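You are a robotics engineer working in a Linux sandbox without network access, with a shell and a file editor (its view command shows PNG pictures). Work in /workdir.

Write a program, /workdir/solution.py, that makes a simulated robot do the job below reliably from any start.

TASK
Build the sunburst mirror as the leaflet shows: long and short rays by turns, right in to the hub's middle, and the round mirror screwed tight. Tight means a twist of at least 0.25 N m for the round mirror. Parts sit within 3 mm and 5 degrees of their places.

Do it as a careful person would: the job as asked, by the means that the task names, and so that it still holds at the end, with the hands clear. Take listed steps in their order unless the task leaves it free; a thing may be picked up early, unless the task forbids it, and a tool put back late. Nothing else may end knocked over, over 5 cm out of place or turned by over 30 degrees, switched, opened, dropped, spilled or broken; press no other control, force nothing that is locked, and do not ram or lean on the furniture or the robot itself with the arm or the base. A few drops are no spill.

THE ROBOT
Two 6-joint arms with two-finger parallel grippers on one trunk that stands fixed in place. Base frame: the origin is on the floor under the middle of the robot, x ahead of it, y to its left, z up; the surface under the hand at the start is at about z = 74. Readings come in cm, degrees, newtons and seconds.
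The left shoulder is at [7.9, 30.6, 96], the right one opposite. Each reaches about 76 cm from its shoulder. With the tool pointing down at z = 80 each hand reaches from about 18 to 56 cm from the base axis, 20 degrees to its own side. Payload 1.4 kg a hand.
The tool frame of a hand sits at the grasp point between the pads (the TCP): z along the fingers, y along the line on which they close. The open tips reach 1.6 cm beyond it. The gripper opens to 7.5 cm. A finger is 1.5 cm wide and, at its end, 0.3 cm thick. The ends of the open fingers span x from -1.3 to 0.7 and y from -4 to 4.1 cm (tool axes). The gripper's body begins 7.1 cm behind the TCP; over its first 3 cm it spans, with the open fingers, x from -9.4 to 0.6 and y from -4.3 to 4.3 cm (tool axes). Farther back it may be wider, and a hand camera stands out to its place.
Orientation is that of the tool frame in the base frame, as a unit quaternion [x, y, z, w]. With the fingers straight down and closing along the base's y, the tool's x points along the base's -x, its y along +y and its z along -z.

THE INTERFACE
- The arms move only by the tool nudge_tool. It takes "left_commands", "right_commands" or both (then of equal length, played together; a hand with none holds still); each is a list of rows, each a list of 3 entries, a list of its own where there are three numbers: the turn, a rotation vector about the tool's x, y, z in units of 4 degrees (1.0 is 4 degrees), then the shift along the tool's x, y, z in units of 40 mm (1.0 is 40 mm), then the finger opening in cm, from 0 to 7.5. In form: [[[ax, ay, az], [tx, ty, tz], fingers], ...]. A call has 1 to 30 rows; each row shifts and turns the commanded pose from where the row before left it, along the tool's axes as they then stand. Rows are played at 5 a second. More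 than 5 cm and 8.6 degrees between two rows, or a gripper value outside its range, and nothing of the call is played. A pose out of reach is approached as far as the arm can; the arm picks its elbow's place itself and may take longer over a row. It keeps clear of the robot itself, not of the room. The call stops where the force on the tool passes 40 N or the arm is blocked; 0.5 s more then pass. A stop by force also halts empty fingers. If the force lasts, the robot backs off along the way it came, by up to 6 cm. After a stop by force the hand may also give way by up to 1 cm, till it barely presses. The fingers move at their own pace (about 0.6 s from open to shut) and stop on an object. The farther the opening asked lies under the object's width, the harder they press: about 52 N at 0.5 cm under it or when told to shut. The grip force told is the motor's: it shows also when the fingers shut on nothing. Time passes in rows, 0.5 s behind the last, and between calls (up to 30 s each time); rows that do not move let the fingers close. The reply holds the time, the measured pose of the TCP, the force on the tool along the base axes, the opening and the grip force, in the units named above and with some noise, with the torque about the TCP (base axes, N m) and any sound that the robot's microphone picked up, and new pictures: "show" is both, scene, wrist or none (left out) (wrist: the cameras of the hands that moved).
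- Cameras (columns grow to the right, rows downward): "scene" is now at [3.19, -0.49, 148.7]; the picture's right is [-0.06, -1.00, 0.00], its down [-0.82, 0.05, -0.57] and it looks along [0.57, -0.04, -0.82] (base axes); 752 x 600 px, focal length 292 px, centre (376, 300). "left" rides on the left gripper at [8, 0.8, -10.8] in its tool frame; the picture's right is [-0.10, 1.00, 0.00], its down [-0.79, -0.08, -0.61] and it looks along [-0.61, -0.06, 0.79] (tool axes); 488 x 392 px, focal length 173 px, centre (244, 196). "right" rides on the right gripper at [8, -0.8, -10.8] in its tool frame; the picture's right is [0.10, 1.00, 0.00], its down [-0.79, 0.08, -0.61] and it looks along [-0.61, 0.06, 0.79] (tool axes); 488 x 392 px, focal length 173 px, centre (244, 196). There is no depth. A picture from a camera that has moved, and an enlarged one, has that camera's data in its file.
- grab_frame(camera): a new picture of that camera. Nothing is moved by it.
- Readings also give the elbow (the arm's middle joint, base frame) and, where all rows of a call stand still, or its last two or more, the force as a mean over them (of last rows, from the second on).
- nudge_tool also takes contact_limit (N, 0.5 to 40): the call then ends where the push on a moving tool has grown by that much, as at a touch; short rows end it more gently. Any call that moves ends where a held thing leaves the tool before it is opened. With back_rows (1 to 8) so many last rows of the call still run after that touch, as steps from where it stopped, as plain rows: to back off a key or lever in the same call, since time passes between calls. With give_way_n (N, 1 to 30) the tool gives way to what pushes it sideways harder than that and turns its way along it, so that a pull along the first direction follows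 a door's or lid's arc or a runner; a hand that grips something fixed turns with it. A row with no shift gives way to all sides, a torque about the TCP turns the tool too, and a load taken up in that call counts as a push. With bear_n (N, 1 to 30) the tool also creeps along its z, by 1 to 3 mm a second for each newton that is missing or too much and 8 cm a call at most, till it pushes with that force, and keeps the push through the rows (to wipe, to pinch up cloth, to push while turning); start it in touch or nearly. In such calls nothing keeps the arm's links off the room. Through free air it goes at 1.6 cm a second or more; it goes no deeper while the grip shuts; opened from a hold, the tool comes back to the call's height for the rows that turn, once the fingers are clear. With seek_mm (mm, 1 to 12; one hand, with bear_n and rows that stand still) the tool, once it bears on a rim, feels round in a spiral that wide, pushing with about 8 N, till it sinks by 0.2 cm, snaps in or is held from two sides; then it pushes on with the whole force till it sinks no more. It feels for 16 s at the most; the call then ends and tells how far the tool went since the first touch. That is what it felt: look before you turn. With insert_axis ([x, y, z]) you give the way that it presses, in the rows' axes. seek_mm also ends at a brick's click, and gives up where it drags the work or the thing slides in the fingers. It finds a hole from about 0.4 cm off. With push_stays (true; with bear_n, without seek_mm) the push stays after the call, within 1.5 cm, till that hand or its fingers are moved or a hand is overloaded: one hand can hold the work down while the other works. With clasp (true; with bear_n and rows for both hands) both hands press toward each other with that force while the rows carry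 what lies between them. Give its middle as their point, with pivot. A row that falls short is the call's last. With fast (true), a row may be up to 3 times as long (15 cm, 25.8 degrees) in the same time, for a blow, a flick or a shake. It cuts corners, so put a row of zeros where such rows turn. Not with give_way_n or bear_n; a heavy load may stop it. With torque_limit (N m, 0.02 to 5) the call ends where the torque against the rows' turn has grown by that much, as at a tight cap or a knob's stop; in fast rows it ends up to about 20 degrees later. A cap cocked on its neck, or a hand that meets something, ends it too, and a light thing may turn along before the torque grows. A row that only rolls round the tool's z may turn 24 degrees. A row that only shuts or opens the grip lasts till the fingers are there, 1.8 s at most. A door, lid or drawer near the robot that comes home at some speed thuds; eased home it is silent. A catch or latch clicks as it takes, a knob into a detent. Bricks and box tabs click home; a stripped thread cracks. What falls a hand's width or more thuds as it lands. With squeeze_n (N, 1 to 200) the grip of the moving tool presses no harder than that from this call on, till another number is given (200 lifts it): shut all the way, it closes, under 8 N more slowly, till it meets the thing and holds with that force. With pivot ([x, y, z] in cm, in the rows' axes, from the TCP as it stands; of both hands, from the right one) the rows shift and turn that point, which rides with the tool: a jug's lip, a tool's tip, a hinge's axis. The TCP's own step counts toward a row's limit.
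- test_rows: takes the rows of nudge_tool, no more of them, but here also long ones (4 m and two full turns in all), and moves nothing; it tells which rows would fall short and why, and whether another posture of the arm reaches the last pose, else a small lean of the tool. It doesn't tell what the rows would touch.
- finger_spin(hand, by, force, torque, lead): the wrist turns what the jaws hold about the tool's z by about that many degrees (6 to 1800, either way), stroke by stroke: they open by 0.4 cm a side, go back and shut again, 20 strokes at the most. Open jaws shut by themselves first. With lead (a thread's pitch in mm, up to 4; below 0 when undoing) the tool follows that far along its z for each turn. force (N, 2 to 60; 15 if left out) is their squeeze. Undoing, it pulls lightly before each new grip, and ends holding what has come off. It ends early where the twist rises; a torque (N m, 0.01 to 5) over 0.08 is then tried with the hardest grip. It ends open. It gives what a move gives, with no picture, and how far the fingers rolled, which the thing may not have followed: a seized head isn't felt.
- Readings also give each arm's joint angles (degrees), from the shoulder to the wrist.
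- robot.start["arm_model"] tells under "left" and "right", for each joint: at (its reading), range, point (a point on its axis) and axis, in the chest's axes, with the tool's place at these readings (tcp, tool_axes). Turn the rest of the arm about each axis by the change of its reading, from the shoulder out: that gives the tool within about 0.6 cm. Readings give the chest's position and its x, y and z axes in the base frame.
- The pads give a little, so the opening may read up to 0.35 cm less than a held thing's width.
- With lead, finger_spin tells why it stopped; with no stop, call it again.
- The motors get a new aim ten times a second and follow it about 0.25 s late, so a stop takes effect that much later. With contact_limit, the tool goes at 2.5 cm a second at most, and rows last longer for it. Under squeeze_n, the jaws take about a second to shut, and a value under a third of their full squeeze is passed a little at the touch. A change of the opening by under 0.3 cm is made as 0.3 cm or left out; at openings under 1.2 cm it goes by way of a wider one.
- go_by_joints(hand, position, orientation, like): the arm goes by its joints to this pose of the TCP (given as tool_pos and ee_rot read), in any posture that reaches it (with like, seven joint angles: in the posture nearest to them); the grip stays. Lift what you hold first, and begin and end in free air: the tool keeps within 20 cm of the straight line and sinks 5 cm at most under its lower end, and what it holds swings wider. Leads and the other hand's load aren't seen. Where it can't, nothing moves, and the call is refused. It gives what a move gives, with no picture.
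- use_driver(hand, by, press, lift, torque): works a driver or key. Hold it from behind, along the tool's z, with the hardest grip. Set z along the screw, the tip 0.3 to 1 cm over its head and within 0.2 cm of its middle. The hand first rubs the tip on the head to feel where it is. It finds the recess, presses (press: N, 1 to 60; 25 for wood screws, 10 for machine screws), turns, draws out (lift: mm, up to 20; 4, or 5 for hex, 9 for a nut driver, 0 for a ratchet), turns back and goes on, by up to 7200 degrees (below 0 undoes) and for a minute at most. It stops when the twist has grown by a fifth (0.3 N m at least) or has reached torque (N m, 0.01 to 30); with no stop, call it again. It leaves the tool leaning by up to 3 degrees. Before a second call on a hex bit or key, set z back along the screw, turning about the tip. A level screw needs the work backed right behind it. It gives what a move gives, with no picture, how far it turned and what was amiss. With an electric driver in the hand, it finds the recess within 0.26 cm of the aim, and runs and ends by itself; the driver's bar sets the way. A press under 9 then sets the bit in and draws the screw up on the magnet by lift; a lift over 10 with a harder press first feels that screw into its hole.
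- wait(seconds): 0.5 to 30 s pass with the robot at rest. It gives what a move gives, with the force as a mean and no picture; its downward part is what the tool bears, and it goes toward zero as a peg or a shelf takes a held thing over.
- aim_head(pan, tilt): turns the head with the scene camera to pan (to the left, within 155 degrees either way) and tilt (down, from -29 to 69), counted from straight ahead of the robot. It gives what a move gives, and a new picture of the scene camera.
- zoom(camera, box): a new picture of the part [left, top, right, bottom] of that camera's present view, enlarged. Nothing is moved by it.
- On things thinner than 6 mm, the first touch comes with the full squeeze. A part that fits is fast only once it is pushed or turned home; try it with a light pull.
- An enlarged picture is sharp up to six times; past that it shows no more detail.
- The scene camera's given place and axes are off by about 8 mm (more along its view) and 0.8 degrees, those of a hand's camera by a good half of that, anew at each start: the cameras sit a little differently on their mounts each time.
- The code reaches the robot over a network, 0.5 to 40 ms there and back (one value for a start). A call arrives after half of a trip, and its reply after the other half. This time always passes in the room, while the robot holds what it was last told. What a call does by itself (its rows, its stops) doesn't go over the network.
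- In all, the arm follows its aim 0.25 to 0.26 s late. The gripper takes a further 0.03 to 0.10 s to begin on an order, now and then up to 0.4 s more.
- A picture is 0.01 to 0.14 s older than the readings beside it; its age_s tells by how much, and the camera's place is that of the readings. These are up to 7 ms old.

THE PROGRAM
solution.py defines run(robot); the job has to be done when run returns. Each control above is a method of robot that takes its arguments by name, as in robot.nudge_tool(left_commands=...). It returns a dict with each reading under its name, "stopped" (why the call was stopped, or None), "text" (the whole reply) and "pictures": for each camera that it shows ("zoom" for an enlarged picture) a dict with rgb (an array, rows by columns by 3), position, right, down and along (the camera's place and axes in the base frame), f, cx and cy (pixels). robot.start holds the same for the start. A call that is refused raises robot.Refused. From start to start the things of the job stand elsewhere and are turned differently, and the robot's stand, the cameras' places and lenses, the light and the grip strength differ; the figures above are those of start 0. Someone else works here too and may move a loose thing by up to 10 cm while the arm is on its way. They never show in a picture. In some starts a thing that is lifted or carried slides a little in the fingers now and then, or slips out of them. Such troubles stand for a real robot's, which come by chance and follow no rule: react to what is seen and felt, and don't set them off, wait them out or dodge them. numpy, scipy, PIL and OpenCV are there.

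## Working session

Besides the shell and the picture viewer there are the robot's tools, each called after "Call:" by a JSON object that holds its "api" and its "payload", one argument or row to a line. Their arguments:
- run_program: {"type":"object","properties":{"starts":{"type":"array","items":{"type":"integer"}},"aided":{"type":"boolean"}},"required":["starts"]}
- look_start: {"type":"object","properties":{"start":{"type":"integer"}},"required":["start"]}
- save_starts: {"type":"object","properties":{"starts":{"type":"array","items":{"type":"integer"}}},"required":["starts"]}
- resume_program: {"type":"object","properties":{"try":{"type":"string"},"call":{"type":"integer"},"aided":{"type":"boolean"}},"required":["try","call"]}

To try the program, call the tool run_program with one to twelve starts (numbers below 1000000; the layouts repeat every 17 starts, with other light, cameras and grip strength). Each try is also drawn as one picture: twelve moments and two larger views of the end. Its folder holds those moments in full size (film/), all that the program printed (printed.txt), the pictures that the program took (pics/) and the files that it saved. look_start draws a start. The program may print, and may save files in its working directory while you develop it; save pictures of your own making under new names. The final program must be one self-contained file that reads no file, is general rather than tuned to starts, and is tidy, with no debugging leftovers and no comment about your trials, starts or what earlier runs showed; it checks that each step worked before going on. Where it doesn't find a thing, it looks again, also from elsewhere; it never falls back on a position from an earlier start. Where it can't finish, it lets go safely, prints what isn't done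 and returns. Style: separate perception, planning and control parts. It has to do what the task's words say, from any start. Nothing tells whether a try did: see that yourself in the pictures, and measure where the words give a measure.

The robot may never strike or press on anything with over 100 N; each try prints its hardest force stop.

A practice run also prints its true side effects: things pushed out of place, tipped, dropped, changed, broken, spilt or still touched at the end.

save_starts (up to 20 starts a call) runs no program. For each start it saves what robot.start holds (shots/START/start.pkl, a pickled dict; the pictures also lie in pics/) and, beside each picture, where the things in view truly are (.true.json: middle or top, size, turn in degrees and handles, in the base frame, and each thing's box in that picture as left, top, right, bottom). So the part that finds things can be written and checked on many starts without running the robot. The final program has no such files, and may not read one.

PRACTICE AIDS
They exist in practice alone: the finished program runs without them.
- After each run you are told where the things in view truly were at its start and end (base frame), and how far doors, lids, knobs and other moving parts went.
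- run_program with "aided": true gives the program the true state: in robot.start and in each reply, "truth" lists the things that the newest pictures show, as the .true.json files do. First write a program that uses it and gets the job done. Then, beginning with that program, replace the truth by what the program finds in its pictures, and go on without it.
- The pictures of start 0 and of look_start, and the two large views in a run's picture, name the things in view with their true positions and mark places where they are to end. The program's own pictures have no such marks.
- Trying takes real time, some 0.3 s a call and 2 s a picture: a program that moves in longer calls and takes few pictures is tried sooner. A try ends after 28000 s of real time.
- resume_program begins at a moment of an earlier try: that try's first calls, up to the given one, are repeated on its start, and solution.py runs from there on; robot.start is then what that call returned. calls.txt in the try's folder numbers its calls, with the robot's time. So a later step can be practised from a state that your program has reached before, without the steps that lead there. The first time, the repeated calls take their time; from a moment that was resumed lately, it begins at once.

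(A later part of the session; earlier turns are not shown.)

```bash
cd /workdir/dev; cat p3_kin.py p3b_calib.py p3c_plan.py
```

```text
# ---------------------------------------------------------------------------
# Planning: the arm's kinematics and paths
# ---------------------------------------------------------------------------

SIDES = {"left": 1.0, "right": -1.0}
UPPER_ARM, FOREARM, WRIST = 26.4, math.hypot(24.5, 6.0), 7.4
FOREARM_BEND = bearing((24.5, 6.0))
HAND = turn(y=90.0) @ shift(4.395, 0.0, 16.625)
HAND_BACK = inverse(HAND)
DOWN = turn(y=180.0)
JOINT_LOW = np.array([-135.0, -70.0, 32.0, -83.0, -80.0, -113.0])
JOINT_HIGH = np.array([135.0, 105.0, 160.0, 83.0, 80.0, 113.0])


def arm_root(side):
    return np.array([6.0, 30.0 * SIDES[side], 96.0])


def to_polar(joints):
    """Swing, reach and height of the wrist, pitch, tilt and roll of the hand."""
    pitch = joints[1] + joints[2] + joints[3]
    links = ((UPPER_ARM, joints[1]), (FOREARM, joints[1] + joints[2] - FOREARM_BEND), (WRIST, pitch))
    reach = 2.0 + sum(length * sind(angle) for length, angle in links)
    height = sum(length * cosd(angle) for length, angle in links)
    return np.array([joints[0], reach, height, pitch, joints[4], joints[5]])


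def from_polar(polar):
    """The joints for a polar pose. Beyond the arm's reach the elbow comes out straight."""
    swing, reach, height, pitch, tilt, roll = polar
    r, z = reach - 2.0 - WRIST * sind(pitch), height - WRIST * cosd(pitch)
    cosine = (r * r + z * z - UPPER_ARM ** 2 - FOREARM ** 2) / (2 * UPPER_ARM * FOREARM)
    bend = math.degrees(math.acos(max(-1.0, min(1.0, cosine))))
    shoulder = bearing((z, r)) - bearing((UPPER_ARM + FOREARM * cosd(bend), FOREARM * sind(bend)))
    elbow = bend + FOREARM_BEND
    return np.array([swing, shoulder, elbow, pitch - shoulder - elbow, tilt, roll])


def tool_pose(side, joints):
    swing, reach, height, pitch, tilt, roll = to_polar(joints)
    wrist = shift(*arm_root(side)) @ turn(z=swing) @ shift(reach, 0.0, height)
    return wrist @ turn(y=pitch - 90.0) @ turn(z=tilt) @ turn(x=roll) @ HAND


def arm_joints(side, pose):
    wrist = pose @ HAND_BACK
    offset = place_of(wrist) - arm_root(side)
    swing = bearing(offset)
    axes = turn(z=-swing) @ wrist
    pitch = (bearing((axes[0, 0], -axes[2, 0])) + 90.0) % 360.0
    tilt = math.degrees(math.asin(max(-1.0, min(1.0, axes[1, 0]))))
    roll = bearing((axes[1, 1], -axes[1, 2]))
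    return from_polar([swing, math.hypot(offset[0], offset[1]), offset[2], pitch, tilt, roll])


def elbow_place(side, joints):
    reach = 2.0 + UPPER_ARM * sind(joints[1])
    return arm_root(side) + reach * heading(joints[0]) + [0.0, 0.0, UPPER_ARM * cosd(joints[1])]


def joint_room(joints):
    """Degrees left to the nearest joint limit; negative if the pose can't be taken."""
    return float(np.minimum(joints - JOINT_LOW, JOINT_HIGH - joints).min())


def slopes(function, values, step=0.01):
    """A function's value and its derivatives by each of the values."""
    base = function(values)
    return base, np.array([function(values + step * e) - base for e in np.eye(len(values))]).T / step


def read_joints(side, reply):
    """The joint readings, refined with the finer readings of tool and elbow."""
    told, sign = reply[side + "_joint angles"], -SIDES[side]
    rough = np.array([sign * told[0], told[1], told[3], told[4], sign * (90.0 - told[5]), sign * told[6]])
    tool = shift(*reply[side + "_tool_pos"])
    tool[:3, :3] = Rotation.from_quat(reply[side + "_ee_rot"]).as_matrix()

    def misfit(joints):
        off = twist(inverse(tool) @ tool_pose(side, joints))
        elbow = elbow_place(side, joints) - reply[side + "_elbow"]
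        return np.r_[(joints - rough) / 0.03, off[:3] / 0.01, off[3:] / 0.04, elbow / 0.01]

    error, slope = slopes(misfit, rough)
    return rough - np.linalg.lstsq(slope, error, rcond=None)[0]


def eased(count):
    """Shares of a way for so many rows, starting and ending slowly."""
    speed = np.minimum(np.minimum(np.arange(count), np.arange(count)[::-1]) + 1.0, 3.0)
    return np.cumsum(speed) / speed.sum()


def sampled(side, joints_at, pace):
    """Joints along a way, at most pace cm and twice as many degrees apart."""
    poses = [tool_pose(side, joints_at(t)) for t in np.linspace(0.0, 1.0, 9)]
    steps = [twist(inverse(a) @ b) for a, b in zip(poses, poses[1:])]
    rows = 8 * max(max(norm(s[:3]), norm(s[3:]) / 2.1) for s in steps) / pace
    return [joints_at(t) for t in eased(math.ceil(rows + min(rows, 2.0)) or 1)]


def swing_path(side, start, goal, pace):
    a, b = to_polar(start), to_polar(goal)
    return sampled(side, lambda t: from_polar(a + t * (b - a)), pace)


def straight_path(side, start, goal, pace, pivot=(0.0, 0.0, 0.0)):
    """The pivot, a point of the tool, goes straight while the tool turns evenly about it."""
    a, b = (tool_pose(side, joints) @ shift(*pivot) for joints in (start, goal))
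    run, spin = place_of(b) - place_of(a), twist(inverse(a) @ b)[3:]
    back = inverse(shift(*pivot))
    return sampled(side, lambda t: arm_joints(side, shift(*run * t) @ a @ turn(*spin * t) @ back), pace)


def camera_pose(picture):
    pose = shift(*picture["position"])
    axes = np.array([picture["right"], picture["down"], picture["along"]]).T
    pose[:3, :3] = Rotation.from_matrix(axes).as_matrix()
    return pose


# ---------------------------------------------------------------------------
# Perception: where the arms and cameras truly are
# ---------------------------------------------------------------------------


class Calibration:
    """The errors of arms and cameras, found from pictures of the hub and the fingertips.

    The unknowns are joint offsets and base pose of each arm, the mount of each
    camera, and place and turn of the hub for each spell in which it lay still.
    """

    OFFSETS = {"left": slice(0, 6), "right": slice(6, 12)}
    BASES = {"left": slice(12, 18), "right": slice(18, 24)}
    MOUNTS = {"left": slice(24, 30), "right": slice(30, 36), "scene": slice(36, 42)}
    DOUBT = np.r_[[2.0] * 12, ([0.4] * 3 + [0.7] * 3) * 2, [0.35] * 12, 0.5, 0.5, 0.8, [0.5] * 3]

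    def __init__(self, told):
        self.told = told
        self.values = np.zeros(len(self.DOUBT))
        self.spells = 0
        self.sightings = []
        self.tips = {}

    def offsets(self, side):
        return self.values[self.OFFSETS[side]]

    def base(self, side):
        root = shift(*arm_root(side))
        return root @ from_twist(self.values[self.BASES[side]]) @ inverse(root)

    def tool(self, side, joints):
        """The true pose of the tool at these joint readings."""
        return self.base(side) @ tool_pose(side, joints + self.offsets(side))

    def joints(self, side, pose):
        """The joint readings at which the tool truly has this pose."""
        return arm_joints(side, inverse(self.base(side)) @ pose) - self.offsets(side)

    def mount(self, camera):
        return self.told[camera] @ from_twist(self.values[self.MOUNTS[camera]])

    def camera(self, camera, joints=None):
        return self.mount(camera) if camera == "scene" else self.tool(camera, joints) @ self.mount(camera)

    def hub(self, spell=-1):
        x, y, yaw = self.values[len(self.DOUBT):].reshape(-1, 3)[spell]
        return shift(x, y, TABLE) @ turn(z=yaw)

    def begin_spell(self, hub):
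        self.values = np.r_[self.values, hub[:2, 3], yaw_of(hub)]
        self.spells += 1

    def add(self, camera, joints, view, fit):
        noise = np.hypot(fit.spread, [0.06, 0.06, 0.06, 0.2, 0.2, 0.2])
        self.sightings.append((camera, joints, inverse(view.pose) @ fit.pose, noise, self.spells - 1))

    def misfits(self, values):
        trial = copy.copy(self)
        trial.values = values
        rows = [values[:len(self.DOUBT)] / self.DOUBT]
        for camera, joints, seen, noise, spell in self.sightings:
            hub = trial.hub(spell)
            rows.append(twist(inverse(same_slots(trial.camera(camera, joints) @ seen, hub)) @ hub) / noise)
        for side, (sights, opening) in self.tips.items():
            tips = (FINGER_TIP + [0, opening / 2, 0]) * [[1, -1, 1], [1, 1, 1]]
            rows.append(np.ravel(unit(carry(inverse(trial.mount(side)), tips)) - sights) / 0.002)
        return np.concatenate(rows)

    def solve(self):
        for _ in range(2):
            error, slope = slopes(self.misfits, self.values)
            step = np.zeros(len(self.values))
            trust = np.ones(len(error))
            for _ in range(6):
                step = np.linalg.lstsq(slope * trust[:, None], -error * trust, rcond=None)[0]
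                trust = 1.0 / np.sqrt(1.0 + ((error + slope @ step) / 3.0) ** 2)
                trust[:len(self.DOUBT)] = 1.0
            self.values = self.values + step


# ---------------------------------------------------------------------------
# Planning: room on the table, grasps and the order of the work
# ---------------------------------------------------------------------------

LEANS = (0.0, 8.0, 15.0, 21.0, 26.0, 31.0, -10.0, -20.0)
GRIP_ALONG = {"long": (4.8, 4.8), "short": (4.3, 4.7)}
NEVER = 1000.0


def hand_points(opening):
    """Points on the fingers, the palm and the camera, in the tool's frame."""
    finger = np.concatenate([low + share * (high - low) for low, high in zip(FINGER, FINGER[1:])
                             for share in (0.0, 0.25, 0.5, 0.75)])
    finger = finger + [0.0, opening / 2 + 0.05, 0.0]
    palm = [[x, y, -7.1] for x in np.linspace(-9.4, 0.6, 6) for y in np.linspace(-4.5, 4.5, 5)]
    rails = [[x, y, z] for x in (-9.0, -4.5, 0.0) for y in (-6.0, 6.0) for z in (-9.5, -16.0)]
    camera = [[x, y, z] for x, z in ((6.4, -9.4), (8.1, -10.7), (9.8, -12.0), (8.0, -15.0)) for y in (-3.0, 0.0, 3.0)]
    return np.concatenate([finger, finger * [1, -1, 1], palm, rails, camera])


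class Relief:
    """The heights of the ground and of the parts on it."""

    def __init__(self, ground, parts, margin=0.0):
        discs = [(*place[:2], place[2] + rise, radius) for part in parts for place, (radius, rise)
                 in zip(carry(part.pose, part.model.bulk[:, :3]), part.model.bulk[:, 3:])]
        heights = np.zeros_like(ground)
        for disc in sorted(discs, key=lambda disc: disc[2]):
            paint(heights, disc[:2], disc[3], disc[2])
        self.heights = grown(np.maximum(heights, ground), margin)

    def clearance(self, points):
        return float((points[:, 2] - lookup(self.heights, points)).min())


def upright(ray):
    """The ray's pose without its roll."""
    return shift(*place_of(ray)) @ turn(z=yaw_of(ray)) @ turn(y=-math.degrees(math.asin(ray[2, 0])))


def ray_hold(kind, reverse, lean, depth=0.5):
    """The tool's pose in the frame of a held ray. Unless reversed, the camera faces the blunt end."""
    return (shift(GRIP_ALONG[kind][reverse], 0.0, -depth) @ turn(z=180.0 * reverse) @ DOWN
            @ turn(y=-lean) @ shift(*-PINCH))


def plate_hold(sense, lean):
    """The tool's pose in the frame of the plate, with one finger inside its rim."""
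    return shift(6.1, 0.0, 0.6) @ turn(z=90.0 * sense) @ DOWN @ turn(y=-lean) @ shift(*-PINCH + [0.5, 0.0, 0.0])


def mirror_hold(lean):
    """The tool's pose in the frame of the mirror. A lean keeps the wrist still while the hand turns."""
    return shift(z=0.92) @ DOWN @ turn(y=-lean) @ shift(-0.12, 0.0, -1.05)


def posture(side, point, local, pitch, tilt, roll):
    """The tool's pose with these wrist angles that brings its local point to the given point."""
    swing = bearing(point - arm_root(side))
    for _ in range(6):
        axes = turn(z=swing) @ turn(y=pitch - 90.0) @ turn(z=tilt) @ turn(x=roll) @ HAND
        axes[:3, 3] = 0.0
        pose = shift(*point) @ axes @ inverse(shift(*local))
        swing = bearing(place_of(pose @ HAND_BACK) - arm_root(side))
    return pose


def raised(joints, rise, farthest=60.0):
    """The joints with the wrist so much higher, and drawn in as far as that takes."""
    polar = to_polar(joints)
    polar[1:3] = min(polar[1], farthest), polar[2] + rise
    while rise > 0 and polar[1] > 20.0 and from_polar(polar)[2] < JOINT_LOW[2]:
        polar[1] -= 0.25
    return from_polar(polar)


class Grasp:
    """A way to take a part: the arm, its style of hold, the tool's pose in the part's frame."""

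    def __init__(self, side, style, hold, cost, opening, sway=0.0):
        self.side, self.style, self.hold, self.cost, self.opening, self.sway = side, style, hold, cost, opening, sway

    def pose(self, part_pose):
        return part_pose @ turn(x=self.sway) @ self.hold


class Planner:
    """Chooses grasps, places and ways that the arms can reach and that leave the hands room."""

    def __init__(self, calibration, bench):
        self.calibration, self.bench = calibration, bench

    def relief(self, without=(), margin=0.0):
        return Relief(self.bench.ground, [p for p in self.bench.parts() if p not in without], margin)

    def strain(self, side, pose):
        room = joint_room(self.calibration.joints(side, pose))
        return NEVER if room < 2.0 else 0.2 * max(0.0, 12.0 - room)

    def route(self, side, start, goal, body, without=()):
        """The lowest way between two postures on which the body's points stay well clear."""
        relief = self.relief(without, 1.5)
        lowest = [carry(self.calibration.tool(side, joints), body)[:, 2].min() for joints in (start, goal)]
        for farthest in (60.0, 45.0, 35.0):
            for level in np.arange(min(lowest), max(*lowest, TABLE + 12.0) + 1.0):
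                ends = [raised(joints, max(0.0, level - low), farthest) for joints, low in zip((start, goal), lowest)]
                middle = swing_path(side, *ends, 3.3)
                if all(relief.clearance(carry(self.calibration.tool(side, j), body)) > 1.5 for j in middle):
                    return swing_path(side, start, ends[0], 2.2) + middle + swing_path(side, ends[1], goal, 2.2)
        return None

    def viewpoint(self, side, target, body, roll, distance=19.0, tilt=0.0, steepest=180.0):
        """The most upright pose from which the hand's camera sees the target beyond the fingers."""
        local = place_of(self.calibration.mount(side)) + distance * unit([-0.15, 0.0, 1.0])
        relief = self.relief(margin=1.0)
        for pitch in np.arange(steepest, 115.0, -5.0):
            pose = posture(side, target, local, pitch, tilt, roll)
            if self.strain(side, pose) < NEVER and relief.clearance(carry(pose, body)) > 1.5:
                return pose
        return None

    def styles(self, part, sides=SIDES):
        near = [side for side in sides if flat_distance(place_of(part.pose), arm_root(side)) < 80.0]
        return list(itertools.product(near, (False, True), LEANS))

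    def ray_grasps(self, ray, styles, most_sway):
        """The best grasp in each style that can take the ray where it lies."""
        relief, pose, grasps = self.relief([ray]), upright(ray.pose), []
        if relief.clearance(carry(pose, ray.model.bulk[:, :3])) < -1.0:
            return grasps
        hands = {opening: hand_points(opening) for opening in (3.6, 2.6)}
        sways = [0.0] + [s * a for a in np.arange(7.0, most_sway + 0.1, 7.0) for s in (1, -1)]
        for side, reverse, lean in styles:
            best = Grasp(side, None, None, NEVER, None)
            for sway, depth in itertools.product(sways, (0.5, 0.2, -0.1)):
                cost = 1.5 * reverse + (lean / 18.0) ** 2 + (sway / 10.0) ** 2 + 8.0 * (0.5 - depth) ** 2
                if cost < best.cost:
                    hold = ray_hold(ray.kind, reverse, lean, depth)
                    tool = pose @ turn(x=sway) @ hold
                    cost += self.strain(side, tool)
                    for opening, hand in hands.items() if cost < best.cost else ():
                        points = np.concatenate([carry(tool @ shift(z=-back), hand) for back in (0.0, 2.0)])
                        if cost + 3.6 - opening < best.cost and relief.clearance(points) > -0.15:
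                            best = Grasp(side, (side, reverse, lean), hold, cost + 3.6 - opening, opening, sway)
            if best.cost < NEVER:
                grasps.append(best)
        return grasps

    def slot_costs(self, kind, slots, styles, without):
        """For each style and slot, how hard it is to put a ray in."""
        relief, hand, costs = self.relief(without), hand_points(2.4), {}
        around = self.relief([self.bench.hub, *without], 0.5)
        for slot in slots:
            pose = self.bench.hub.pose @ slot_pose(slot)
            free = around.clearance(carry(pose @ shift(0.3, 0.0, 0.3), RAYS[kind].hull[8:])) > 0.0
            for style in styles:
                tool = pose @ shift(0.4, 0.0, 0.2) @ ray_hold(kind, *style[1:])
                cost = self.strain(style[0], shift(z=1.5) @ tool)
                clear = free and cost < NEVER and relief.clearance(carry(tool, hand)) > 0.0
                costs[style, slot] = cost if clear else NEVER
        return costs

    def next_ray(self, kind, most_sway=21.0):
        """The ray to put in next, with its grasp and slot; None if none can go in as it lies."""
        rays = [part for part in self.bench.loose if part.kind == kind]
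        grasps = [self.ray_grasps(ray, self.styles(ray), most_sway) for ray in rays]
        styles = {grasp.style for found in grasps for grasp in found}
        best = (math.inf, None)
        for slots in self.bench.slot_choices(kind) if styles else ():
            costs = self.slot_costs(kind, slots, styles, rays)
            options = [[min(((g.cost + costs[g.style, slot], g) for g in found), key=lambda o: o[0], default=(NEVER, None))
                        for slot in slots] for found in grasps]
            table = np.array([[min(cost, NEVER) for cost, _ in row] for row in options])
            rows, columns = linear_sum_assignment(table)
            pairs = [(r, c) for r, c in zip(rows, columns) if table[r, c] < NEVER]
            for r, c in sorted(pairs, key=lambda pair: self.urgency(rays[pair[0]]) + table[pair]):
                grasp, total = options[r][c][1], table[rows, columns].sum()
                if total < best[0] and min(self.slot_costs(kind, [slots[c]], [grasp.style], [rays[r]]).values()) < NEVER:
                    best = (total, (rays[r], grasp, slots[c]))
        return best[1]

    def resting_place(self, side, load, taken):
        """The tool's pose that lays the held ray on free ground where it is easy to take again."""
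        relief, hand = self.relief(margin=2.0), hand_points(2.6)
        free = grown(self.bench.bare, -1.0) > 0
        free &= (relief.heights < self.bench.ground + 0.1) & (taken == 0)
        rolled = load.pose @ turn(x=90.0 * round(roll_of(DOWN @ load.pose) / -90.0))
        again = [ray_hold(load.kind, *style) for style in ((False, 0.0), (False, 26.0), (True, 0.0))]
        best = (NEVER, None)
        for reach, swing, yaw in itertools.product(range(22, 52, 3), range(-80, 81, 6), range(0, 360, 30)):
            pose = lying(load.kind, arm_root(side) + reach * heading(swing), yaw, self.bench.ground)
            hull = carry(pose, load.model.hull)
            if lookup(free, hull).all():
                later = sum(min(self.strain(side, pose @ hold), 6.0) for hold in again) + abs(reach - 36.0) / 10.0
                for roll in (0.0, 15.0, -15.0) if later < best[0] else ():
                    tool = shift(z=0.3) @ pose @ turn(x=roll) @ inverse(rolled)
                    cost = later + self.strain(side, tool) + (roll / 15.0) ** 2 + (tilt_of(tool) / 25.0) ** 2
                    if cost < best[0] and relief.clearance(carry(tool, hand)) > -0.15:
                        best = (cost, (tool, pose))
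        return best[1]

    def best_yaw(self, side, place, hold, opening, without=()):
        """The cost and the yaw of a round part at this place that suit the hold best."""
        relief, hand, options = self.relief(without, 0.5), hand_points(opening), [(NEVER, 0.0)]
        for yaw in range(0, 360, 10):
            tool = shift(*place) @ turn(z=yaw) @ hold
            joints = self.calibration.joints(side, tool)
            if self.strain(side, tool) < NEVER and relief.clearance(carry(tool, hand)) > 0.0:
                options.append((self.strain(side, shift(z=2.0) @ tool) + to_polar(joints)[1] / 20.0 + abs(joints[5]) / 100.0, yaw))
        return min(options)

    def stroke(self, side, centre):
        """The hold and the first and last yaw of the widest turn that the arm can give the mirror."""
        ahead, options = bearing(centre - arm_root(side)), []
        for lean, half in itertools.product((15.0, 22.0, 29.0), range(95, 20, -5)):
            tools = [shift(*centre) @ turn(z=ahead + share * half) @ mirror_hold(lean) for share in (-1.0, -0.5, 0.0, 0.5, 1.0)]
            if min(joint_room(self.calibration.joints(side, tool)) for tool in tools) > 6.0:
                options.append((half - 2.0 * lean, lean, half))
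        if not options:
            return None
        _, lean, half = max(options)
        return mirror_hold(lean), ahead + half, ahead - half

    def urgency(self, ray):
        """Lower for rays that lie near the hub or on top of others, which go first."""
        middle = carry(ray.pose, ray.model.ball / 2)
        return -20.0 * (flat_distance(middle, place_of(self.bench.hub.pose)) < 21.0) - 10.0 * (middle[2] > TABLE + 2.6)
```

```bash
cd /workdir/dev; cat p4_ctl.py p5_job.py
```

```text
# ---------------------------------------------------------------------------
# Control: the arms and the cameras
# ---------------------------------------------------------------------------

FRICTION = {"drag": ([0.27, 0.8, 0.8, 0.5, 0.6, 0.6], [0.27, 1.5, 0.8, 0.5, 0.6, 0.6]),
            "stick": ([0.5, 1.3, 1.1, 0.65, 0.65, 0.7], [0.55, 2.25, 1.05, 0.5, 0.6, 0.7]),
            "gain": ([0.55, 0.75, 0.5, 0.38, 0.35, 0.33], [0.45, 0.45, 0.5, 0.42, 0.35, 0.33])}
STIFFNESS = np.radians([80.0, 80.0, 80.0, 10.0, 10.0, 10.0])
TAP_SCATTER = np.array([0.07, 0.16, 0.2, 0.09, 0.06, 0.05])
JOINT_SETS = [np.array([code >> j & 1 for j in range(6)], bool) for code in range(1, 64)]
SHOULDER = np.eye(6)[1]
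COARSE = np.array([0.12, 0.12, 0.12, 1.2, 1.2, 1.2])


class Blocked(Exception):
    """A move was stopped or can't be made."""


class Link:
    """Passes calls on to the robot and keeps the newest readings."""

    def __init__(self, robot):
        self.robot = robot
        self.reply = robot.start
        self.lenses = robot.start["pictures"]
        self.calls = 0  #dbg

    def call(self, name, **arguments):
        reply = getattr(self.robot, name)(**arguments)
        self.calls += 1  #dbg
        if "left_tool_pos" in reply:
            self.reply = reply
        return reply

    def box_round(self, camera, pose, points):
        """The part of the camera's view, at this pose, that shows the points."""
        whole = View(self.lenses[camera], pose)
        pixels = np.clip(whole.project(points), 0.0, whole.size)
        size = whole.size * np.clip((np.ptp(pixels, axis=0) / whole.size).max(), 1.0 / 6.0, 1.0)
        corner = np.clip((pixels.min(0) + pixels.max(0) - size) / 2, 0.0, whole.size - size)
        return np.r_[corner, corner + size].tolist()

    def picture(self, camera, box=None):
        reply = self.call("zoom", camera=camera, box=box) if box else self.call("grab_frame", camera=camera)
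        TRUTH[:] = reply.get("truth") or []  #dbg
        return reply["pictures"]["zoom" if box else camera]


def friction(name, joints):
    """A figure of each joint's friction, which changes from the folded to the stretched arm."""
    folded, stretched = np.array(FRICTION[name])
    return folded + (stretched - folded) * np.clip(to_polar(joints)[1] / 25.0 - 1.0, 0.0, 1.0)


def choose_taps(error, slope):
    """The joint steps that best take away the error, allowing for how each joint scatters."""
    best, steps = error @ error, np.zeros(6)
    for chosen in JOINT_SETS:
        part = slope[:, chosen]
        effect = (part ** 2).sum(0)
        move = -np.linalg.solve(part.T @ part + np.diag(0.03 * effect), part.T @ error)
        left = error + part @ move
        cost = left @ left + 0.4 * effect @ (TAP_SCATTER[chosen] ** 2 + (0.15 * move) ** 2)
        if cost < best:
            best, steps = cost, np.zeros(6)
            steps[chosen] = move
    return steps


class Arm:
    """One arm. Its joints stick, so moves lead them and short taps settle them.

    joints and aim are in the terms of the readings; poses are true ones.
    """

    def __init__(self, link, side, calibration):
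        self.link, self.side, self.calibration = link, side, calibration
        self.opening = 7.5
        self.resume()

    def resume(self):
        """Takes up control where the robot has set the aim by itself."""
        self.joints = read_joints(self.side, self.link.reply)
        self.aim = self.joints.copy()
        self.bias = np.zeros(6)

    @property
    def pose(self):
        return self.calibration.tool(self.side, self.joints)

    @property
    def width(self):
        return self.link.reply[self.side + "_width"]

    def solve(self, pose):
        return self.calibration.joints(self.side, pose)

    def reaches(self, pose, room=0.0):
        return joint_room(self.solve(pose)) >= room

    def rows_to(self, aims):
        """Rows for nudge_tool that lead through these aims, each with the aim that it ends at."""
        rows, last, ahead = [], self.aim, list(aims)
        while ahead:
            step = twist(inverse(tool_pose(self.side, last)) @ tool_pose(self.side, ahead[0]))
            if norm(step[:3]) > 4.9 or norm(step[3:]) > 8.4:
                ahead.insert(0, (last + ahead[0]) / 2)
                continue
            last = ahead.pop(0)
            rows.append(([(step[3:] / 4.0).tolist(), (step[:3] / 4.0).tolist(), float(self.opening)], last))
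        return rows

    def play(self, aims, **options):
        rows = self.rows_to(aims)
        for first in range(0, len(rows), 30):
            part = rows[first:first + 30]
            reply = self.link.call("nudge_tool", **{self.side + "_commands": [row for row, _ in part]}, **options)
            self.joints, self.aim = read_joints(self.side, reply), part[-1][1]
            if reply["stopped"]:
                note("STOP", self.side, reply["stopped"], reply[self.side + "_force"])  #dbg
                self.resume()
                raise Blocked(reply["stopped"])

    def lead_for(self, joints, press):
        """How far the aim must lead the joints for the tool to press down with so many newtons."""
        if not press:
            return 0.0
        rise = slopes(lambda q: place_of(self.calibration.tool(self.side, q)), joints)[1][2]
        return -press * np.degrees(rise / 100.0) / STIFFNESS

    def follow(self, path, press=0.0):
        """Goes through these joints, leading each joint by its friction."""
        start = mark = self.joints
        way, aims = np.zeros(6), []
        for joints in path:
            moved = np.abs(joints - mark) > 0.1
            way, mark = np.where(moved, np.sign(joints - mark), way), np.where(moved, joints, mark)
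            aims.append(joints + self.bias + way * friction("drag", joints) + self.lead_for(joints, press))
        self.play(aims + aims[-1:])
        LOG.append(dict(tag="follow", side=self.side, q0=start, goal=path[-1], q=self.joints, way=way, bias=self.bias.copy()))  #dbg
        if not press and np.abs(path[-1] - start).max() > 6.0 and np.abs(path[-1] - self.joints).max() < 1.5:
            self.bias += 0.15 * (path[-1] - self.joints) * (np.abs(path[-1] - start) > 1.0)

    def swing(self, joints, pace=3.3):
        self.follow(swing_path(self.side, self.joints, joints, pace))

    def glide(self, pose, pace=1.5, pivot=(0.0, 0.0, 0.0)):
        offsets = self.calibration.offsets(self.side)
        path = straight_path(self.side, self.joints + offsets, self.solve(pose) + offsets, pace, pivot)
        self.follow([joints - offsets for joints in path])

    def arc(self, point):
        """How a point of the tool moves for each degree of the shoulder alone."""
        return carry(self.calibration.tool(self.side, self.joints + SHOULDER), point) - carry(self.pose, point)

    def dip(self, depth, point):
        """Lowers a point of the tool by the shoulder alone: the stuck joints keep it on its arc."""
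        goal = self.joints + SHOULDER * depth / -self.arc(point)[2]
        for _ in range(3):
            start = self.joints
            self.follow([start + share * (goal - start) * SHOULDER for share in (0.35, 0.6, 0.8, 1.0)])
            if (goal - self.joints) @ SHOULDER < 0.25 or (self.joints - start) @ SHOULDER < 0.1:
                break

    def settle(self, pose, local, tolerance=COARSE, taps=8):
        """Taps the joints till the frame that rides on the tool at local has the pose."""
        goal = inverse(pose)
        extra, joint = np.zeros((2, 6)), np.arange(6)

        def miss(joints):
            return twist(goal @ self.calibration.tool(self.side, joints) @ local) / tolerance

        for _ in range(taps):
            error, slope = slopes(miss, self.joints)
            steps = np.clip(choose_taps(error, slope), -0.7, 0.7)
            if np.abs(error).max() < 1.0 or not steps.any():
                break
            way, start = np.sign(steps), self.joints
            stick, gain = friction("stick", start), friction("gain", start)
            lead = way * (stick + extra[(way > 0) * 1, joint]) + steps / gain
            self.play([start + self.bias + lead, start + self.bias + steps])
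            short = way * (steps - (self.joints - start))
            LOG.append(dict(tag="tap", side=self.side, q0=start, steps=steps, q=self.joints, lead=lead, bias=self.bias.copy(), n=_))  #dbg
            extra[(way > 0) * 1, joint] += np.clip(0.6 * short / gain, -0.4, 0.5)
        LOG.append(dict(tag="settle", n=_, err=miss(self.joints) * tolerance, tol=tolerance))  #dbg

    def grip(self, opening, **options):
        """Eases the joints, then opens or shuts the fingers."""
        self.play([self.joints + self.bias])
        self.opening = opening
        self.play([self.aim], **options)

    def look(self, points=None, box=None):
        """A new picture of the hand's camera, enlarged round the points, with the hand masked."""
        if points is not None:
            box = self.link.box_round(self.side, self.calibration.camera(self.side, self.joints), points)
        picture = self.link.picture(self.side, box)
        self.joints = read_joints(self.side, self.link.reply)
        view = View(picture, self.calibration.camera(self.side, self.joints))
        view.mask = hand_mask(view, self.pose, self.width)
        keep_view(self, view, picture)  #dbg
        return view


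# ---------------------------------------------------------------------------
# Control: the steps of the job
# ---------------------------------------------------------------------------

SLOT_DEPTH = TOOTH_TOP - SLOT_FLOOR
ENTRY = SLOT_DEPTH - 0.1
SQUARE_GRIP = 1.2


class Lost(Exception):
    """A part isn't where it was expected."""


class Hands:
    """Both arms, one at work at a time, and the moves that all steps share."""

    def __init__(self, robot):
        self.link = Link(robot)
        CTX['link'] = self.link  #dbg
        self.calibration = Calibration({
            side: inverse(tool_pose(side, read_joints(side, robot.start))) @ camera_pose(robot.start["pictures"][side])
            for side in SIDES})
        self.arms = {side: Arm(self.link, side, self.calibration) for side in SIDES}
        self.bench = Bench()
        self.planner = Planner(self.calibration, self.bench)
        self.load = None

    @staticmethod
    def rest(side):
        return arm_joints(side, shift(14.0, 57.0 * SIDES[side], 100.0) @ turn(z=75.0 * SIDES[side]) @ DOWN)

    def park(self, arm):
        if np.abs(arm.joints - self.rest(arm.side)).max() > 5.0:
            self.go(arm, self.rest(arm.side))

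    def take_arm(self, side):
        for other in self.arms.values():
            if other.side != side:
                self.park(other)
        return self.arms[side]

    def body(self, arm):
        """Points on the hand and on what it holds."""
        held = [carry(self.load.pose, self.load.model.hull)] if self.load else []
        return np.concatenate([hand_points(arm.opening)] + held)

    def go(self, arm, joints):
        path = self.planner.route(arm.side, arm.joints, joints, self.body(arm))
        if path is None:
            raise Blocked("no free way")
        arm.follow(path)

    def travel(self, arm, pose):
        joints = arm.solve(pose)
        if joint_room(joints) < -8.0:
            raise Blocked("out of reach")
        self.go(arm, joints)

    def face(self, arm, target, roll):
        """Brings the hand's camera over the target, with about this roll of the wrist."""
        roll = float(np.clip(roll, -100.0, 100.0))
        for distance, share in itertools.product((18.0, 22.0, 27.0), (1.0, 0.6, 0.0)):
            pose = self.planner.viewpoint(arm.side, target, self.body(arm), roll * share, distance)
            if pose is not None:
                return self.travel(arm, pose)
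        raise Blocked("no place to look from")

    def back_off(self, arm, distance):
        """Draws the hand back along its fingers."""
        arm.glide(arm.pose @ shift(z=-distance), 1.5)

    def check_load(self, arm, least):
        if arm.width < least:
            self.load = None
            raise Lost("a part slipped from the fingers")


class RayWork:
    """Picks up rays and puts them into their slots."""

    def __init__(self, hands):
        self.hands, self.bench, self.planner = hands, hands.bench, hands.planner

    def pick(self, ray, grasp):
        arm = self.hands.take_arm(grasp.side)
        for _ in range(3):
            arm.opening = grasp.opening
            self.hands.travel(arm, grasp.pose(upright(ray.pose)) @ shift(z=-4.0))
            fit = locate_ray(arm.look(outline_points(ray, 1.5)), ray)
            note("ray", grasp.style, grasp.sway, grasp.opening, twist(inverse(ray.pose) @ fit.pose), fit.support, fit.count)  #dbg
            if fit.support < 0.6 or fit.count < 25:
                raise Lost("a ray isn't where it was seen")
            moved, ray.pose = norm(twist(inverse(ray.pose) @ fit.pose)[:3]), fit.pose
            if moved < 1.2:
                break
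        pose = grasp.pose(upright(ray.pose))
        arm.glide(pose, 1.0)
        arm.settle(pose @ shift(*PINCH), shift(*PINCH))
        arm.grip(0.0)
        note("  width", arm.width, twist(inverse(pose) @ arm.pose))  #dbg
        self.bench.loose.remove(ray)
        slid = twist(grasp.hold @ inverse(arm.pose) @ ray.pose)[:3] * [1, 0, 1]
        roll = wrap(roll_of(ray.pose) - grasp.sway, 90.0) if arm.width > SQUARE_GRIP else 0.0
        self.hands.load = Part(ray.kind, inverse(grasp.hold) @ shift(*slid) @ turn(x=roll))
        self.hands.check_load(arm, 0.8)
        arm.glide(shift(z=2.0) @ arm.pose, 1.0)
        return arm

    def lay_down(self, arm, taken):
        """Lays the held ray on free ground."""
        load = self.hands.load
        place = self.planner.resting_place(arm.side, load, taken)
        if place is None:
            raise Blocked("no room to lay a ray down")
        tool, pose = place
        note("  lay", twist(pose), tilt_of(tool))  #dbg
        self.hands.travel(arm, shift(z=2.5) @ tool)
        self.hands.check_load(arm, 0.8)
        arm.glide(tool, 0.8)
        arm.grip(2.6)
        self.hands.load = None
        self.bench.loose.append(Part(load.kind, pose))
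        self.hands.back_off(arm, 3.0)

    def sight(self, arm, seat, slot, held, blind):
        """Finds the held ray and the hub in one picture, and gives the hub's pose."""
        load = self.hands.load
        self.hands.check_load(arm, 0.8)
        near = carry(seat @ turn(z=slot * SLOT_STEP), ring(7.5 if blind else 6.0, 1.0, 8) + [1.5, 0.0, 0.0])
        view = arm.look(np.concatenate([near, outline_points(Part(load.kind, arm.pose @ held), 0.8)]))
        ray = locate_held_ray(view, load.kind, arm.pose, held)
        hub = (follow_hub if blind else locate_hub)(view, seat, self.bench.filled, shadow_of(load.model, ray.pose))
        note("   held", twist(inverse(held) @ inverse(arm.pose) @ ray.pose), ray.support, ray.count, "hub", twist(inverse(seat) @ hub.pose), hub.support, hub.count)  #dbg
        if hub.support < 0.5 or hub.count < 15 or ray.support < 0.5:
            raise Lost("the hub or the held ray isn't seen")
        load.pose = inverse(arm.pose) @ ray.pose
        return hub.pose

    def insert(self, arm, slot):
        """Lines the ray up over its slot, lowers it short of the middle, then pushes it in."""
        load, hub = self.hands.load, self.bench.hub
        held, seat, blind = load.pose, hub.pose, load.pose[0, 0] > 0

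        def goal(gap, rise):
            return seat @ slot_pose(slot) @ shift(gap, 0.0, rise) @ inverse(load.pose)

        if blind:
            self.hands.face(arm, place_of(seat), arm.solve(goal(0.0, 0.0))[5])
        else:
            self.hands.travel(arm, goal(0.45, SLOT_DEPTH + 1.5))
        seat = self.sight(arm, seat, slot, held, False)
        held, hub.pose = load.pose, on_table(seat)
        if blind:
            self.hands.travel(arm, goal(0.45, SLOT_DEPTH + 1.5))
        for _ in range(12):
            place, end = seat @ slot_pose(slot), carry(load.pose, [1.2, 0.0, 0.0])
            off = twist(inverse(place) @ arm.pose @ load.pose)
            if off[2] < SLOT_DEPTH - 0.35:
                break
            slant = arm.arc(end) @ place[:3, :3]
            slant /= slant[2]
            entry = off[:3] - slant * (off[2] - ENTRY)
            note("     off", off, entry)  #dbg
            if off[2] < ENTRY + 0.6 and abs(entry[1] + 1.3 * sind(off[5])) < 0.08 and abs(off[5]) < 1.5 and 0.25 < entry[0] < 0.8:
                arm.dip(off[2] - 0.15, end)
            else:
                pose = shift(*place[:3, :3] @ slant * 0.3) @ goal(0.5, ENTRY)
                if off[2] > ENTRY + 0.9:
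                    arm.glide(shift(z=0.1) @ pose, 0.8)
                arm.settle(pose @ load.pose @ shift(1.2), load.pose @ shift(1.2), [0.15, 0.04, 0.12, 1.2, 1.0, 0.7])
            seat = self.sight(arm, seat, slot, held, blind)
        else:
            raise Blocked("a ray won't go into its slot")
        for beyond in (0.3, 0.45):
            note("     in", off)  #dbg
            arm.glide(goal(-beyond, 0.1), 0.3)
            off = twist(inverse(seat @ slot_pose(slot)) @ arm.pose @ load.pose)
            if off[0] < 0.22:
                break
        note("     end", off)  #dbg
        arm.grip(2.2)
        self.hands.load = None
        self.bench.filled[slot] = load.kind
        self.hands.back_off(arm, 3.0)

    def check(self, arm, slot):
        """Looks whether the ray sits in its slot."""
        hub, kind = self.bench.hub, self.bench.filled[slot]
        self.hands.face(arm, place_of(hub.pose @ slot_pose(slot)), arm.joints[5])
        view = arm.look(np.concatenate([outline_points(hub, 0.5), outline_points(Part(kind, hub.pose @ slot_pose(slot)), 1.0)]))
        seat = locate_hub(view, hub.pose, self.bench.filled)
        hub.pose = on_table(seat.pose)
        ray = locate_seated_ray(view, seat.pose, slot, kind)
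        note("   check", seat.support, twist(inverse(seat.pose @ slot_pose(slot)) @ ray.pose), ray.support, ray.count)  #dbg




class DiscWork:
    """Puts the plate and the mirror on the stud."""

    def __init__(self, hands):
        self.hands, self.bench, self.planner = hands, hands.bench, hands.planner

    def pick(self, part, side, hold, opening, least):
        arm = self.hands.take_arm(side)
        yaw = self.planner.best_yaw(side, place_of(part.pose), hold, opening, [part])[1]
        for _ in range(3):
            arm.opening = opening
            self.hands.travel(arm, shift(z=4.0) @ shift(*place_of(part.pose)) @ turn(z=yaw) @ hold)
            fit = locate_disc(arm.look(outline_points(part, 1.5)), part)
            note(part.kind, yaw, twist(inverse(part.pose) @ fit.pose), fit.support, fit.count)  #dbg
            if fit.support < 0.5 or fit.count < 25:
                raise Lost(f"the {part.kind} isn't where it was seen")
            moved, part.pose = flat_distance(place_of(part.pose), place_of(fit.pose)), shift(*place_of(fit.pose))
            if moved < 0.6:
                break
        pose = part.pose @ turn(z=yaw) @ hold
        arm.glide(pose, 1.0)
        arm.settle(pose @ shift(*PINCH), shift(*PINCH), COARSE * 0.7)
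        arm.grip(0.0)
        note("  width", arm.width, twist(inverse(pose) @ arm.pose))  #dbg
        self.bench.loose.remove(part)
        self.hands.load = Part(part.kind, inverse(hold))
        self.hands.check_load(arm, least)
        arm.glide(shift(z=2.5) @ arm.pose, 1.0)
        return arm

    def sight(self, arm, seat, held, blind):
        load = self.hands.load
        view = arm.look(np.concatenate([carry(seat, ring(11.0, 1.8, 12)), outline_points(Part(load.kind, arm.pose @ held), 0.8)]))
        disc = locate_held_disc(view, load.model, arm.pose, held)
        covers = [shadow_of(load.model, disc.pose)] + [shadow_of(p.model, seat @ shift(z=PLATE_SEAT)) for p in self.bench.stacked]
        hub = (follow_hub if blind else locate_hub)(view, seat, self.bench.filled, lambda p, e: np.any([c(p, e) for c in covers], 0))
        note("   held", twist(inverse(held) @ inverse(arm.pose) @ disc.pose), disc.support, disc.count, "hub", twist(inverse(seat) @ hub.pose), hub.support, hub.count)  #dbg
        load.pose = inverse(arm.pose) @ disc.pose
        return hub.pose

    def thread(self, arm, hold):
        """Lines the held part up over the stud and lowers it till the stud is in its hole."""
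        load, seat = self.hands.load, self.bench.hub.pose
        yaw = self.planner.best_yaw(arm.side, carry(seat, [0, 0, STUD_TOP]), hold, arm.width)[1]

        def goal(height):
            return seat @ shift(z=height) @ turn(z=yaw - yaw_of(seat)) @ inverse(load.pose)

        self.hands.travel(arm, goal(STUD_TOP + 1.5))
        held = load.pose
        seat = self.sight(arm, seat, held, False)
        for _ in range(12):
            end = place_of(load.pose)
            off = carry(inverse(seat) @ arm.pose, end) - [0.0, 0.0, STUD_TOP]
            slant = arm.arc(end) @ seat[:3, :3]
            slant /= slant[2]
            entry = off - slant * (off[2] + 0.1)
            note("     off", off, entry, tilt_of(inverse(seat) @ arm.pose @ load.pose))  #dbg
            if off[2] < -0.25:
                break
            if off[2] < 0.5 and norm(entry[:2]) < 0.1:
                arm.dip(off[2] + 0.5, end)
            else:
                pose = shift(*seat[:3, :3] @ slant * 0.35) @ goal(STUD_TOP - 0.1)
                if off[2] > 0.9:
                    arm.glide(shift(z=0.1) @ pose, 0.8)
                arm.settle(pose @ load.pose, load.pose, [0.05, 0.05, 0.12, 1.0, 1.0, 3.0])
            seat = self.sight(arm, seat, held, True)
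        else:
            raise Blocked(f"the {load.kind} won't go over the stud")
        return seat, goal
```

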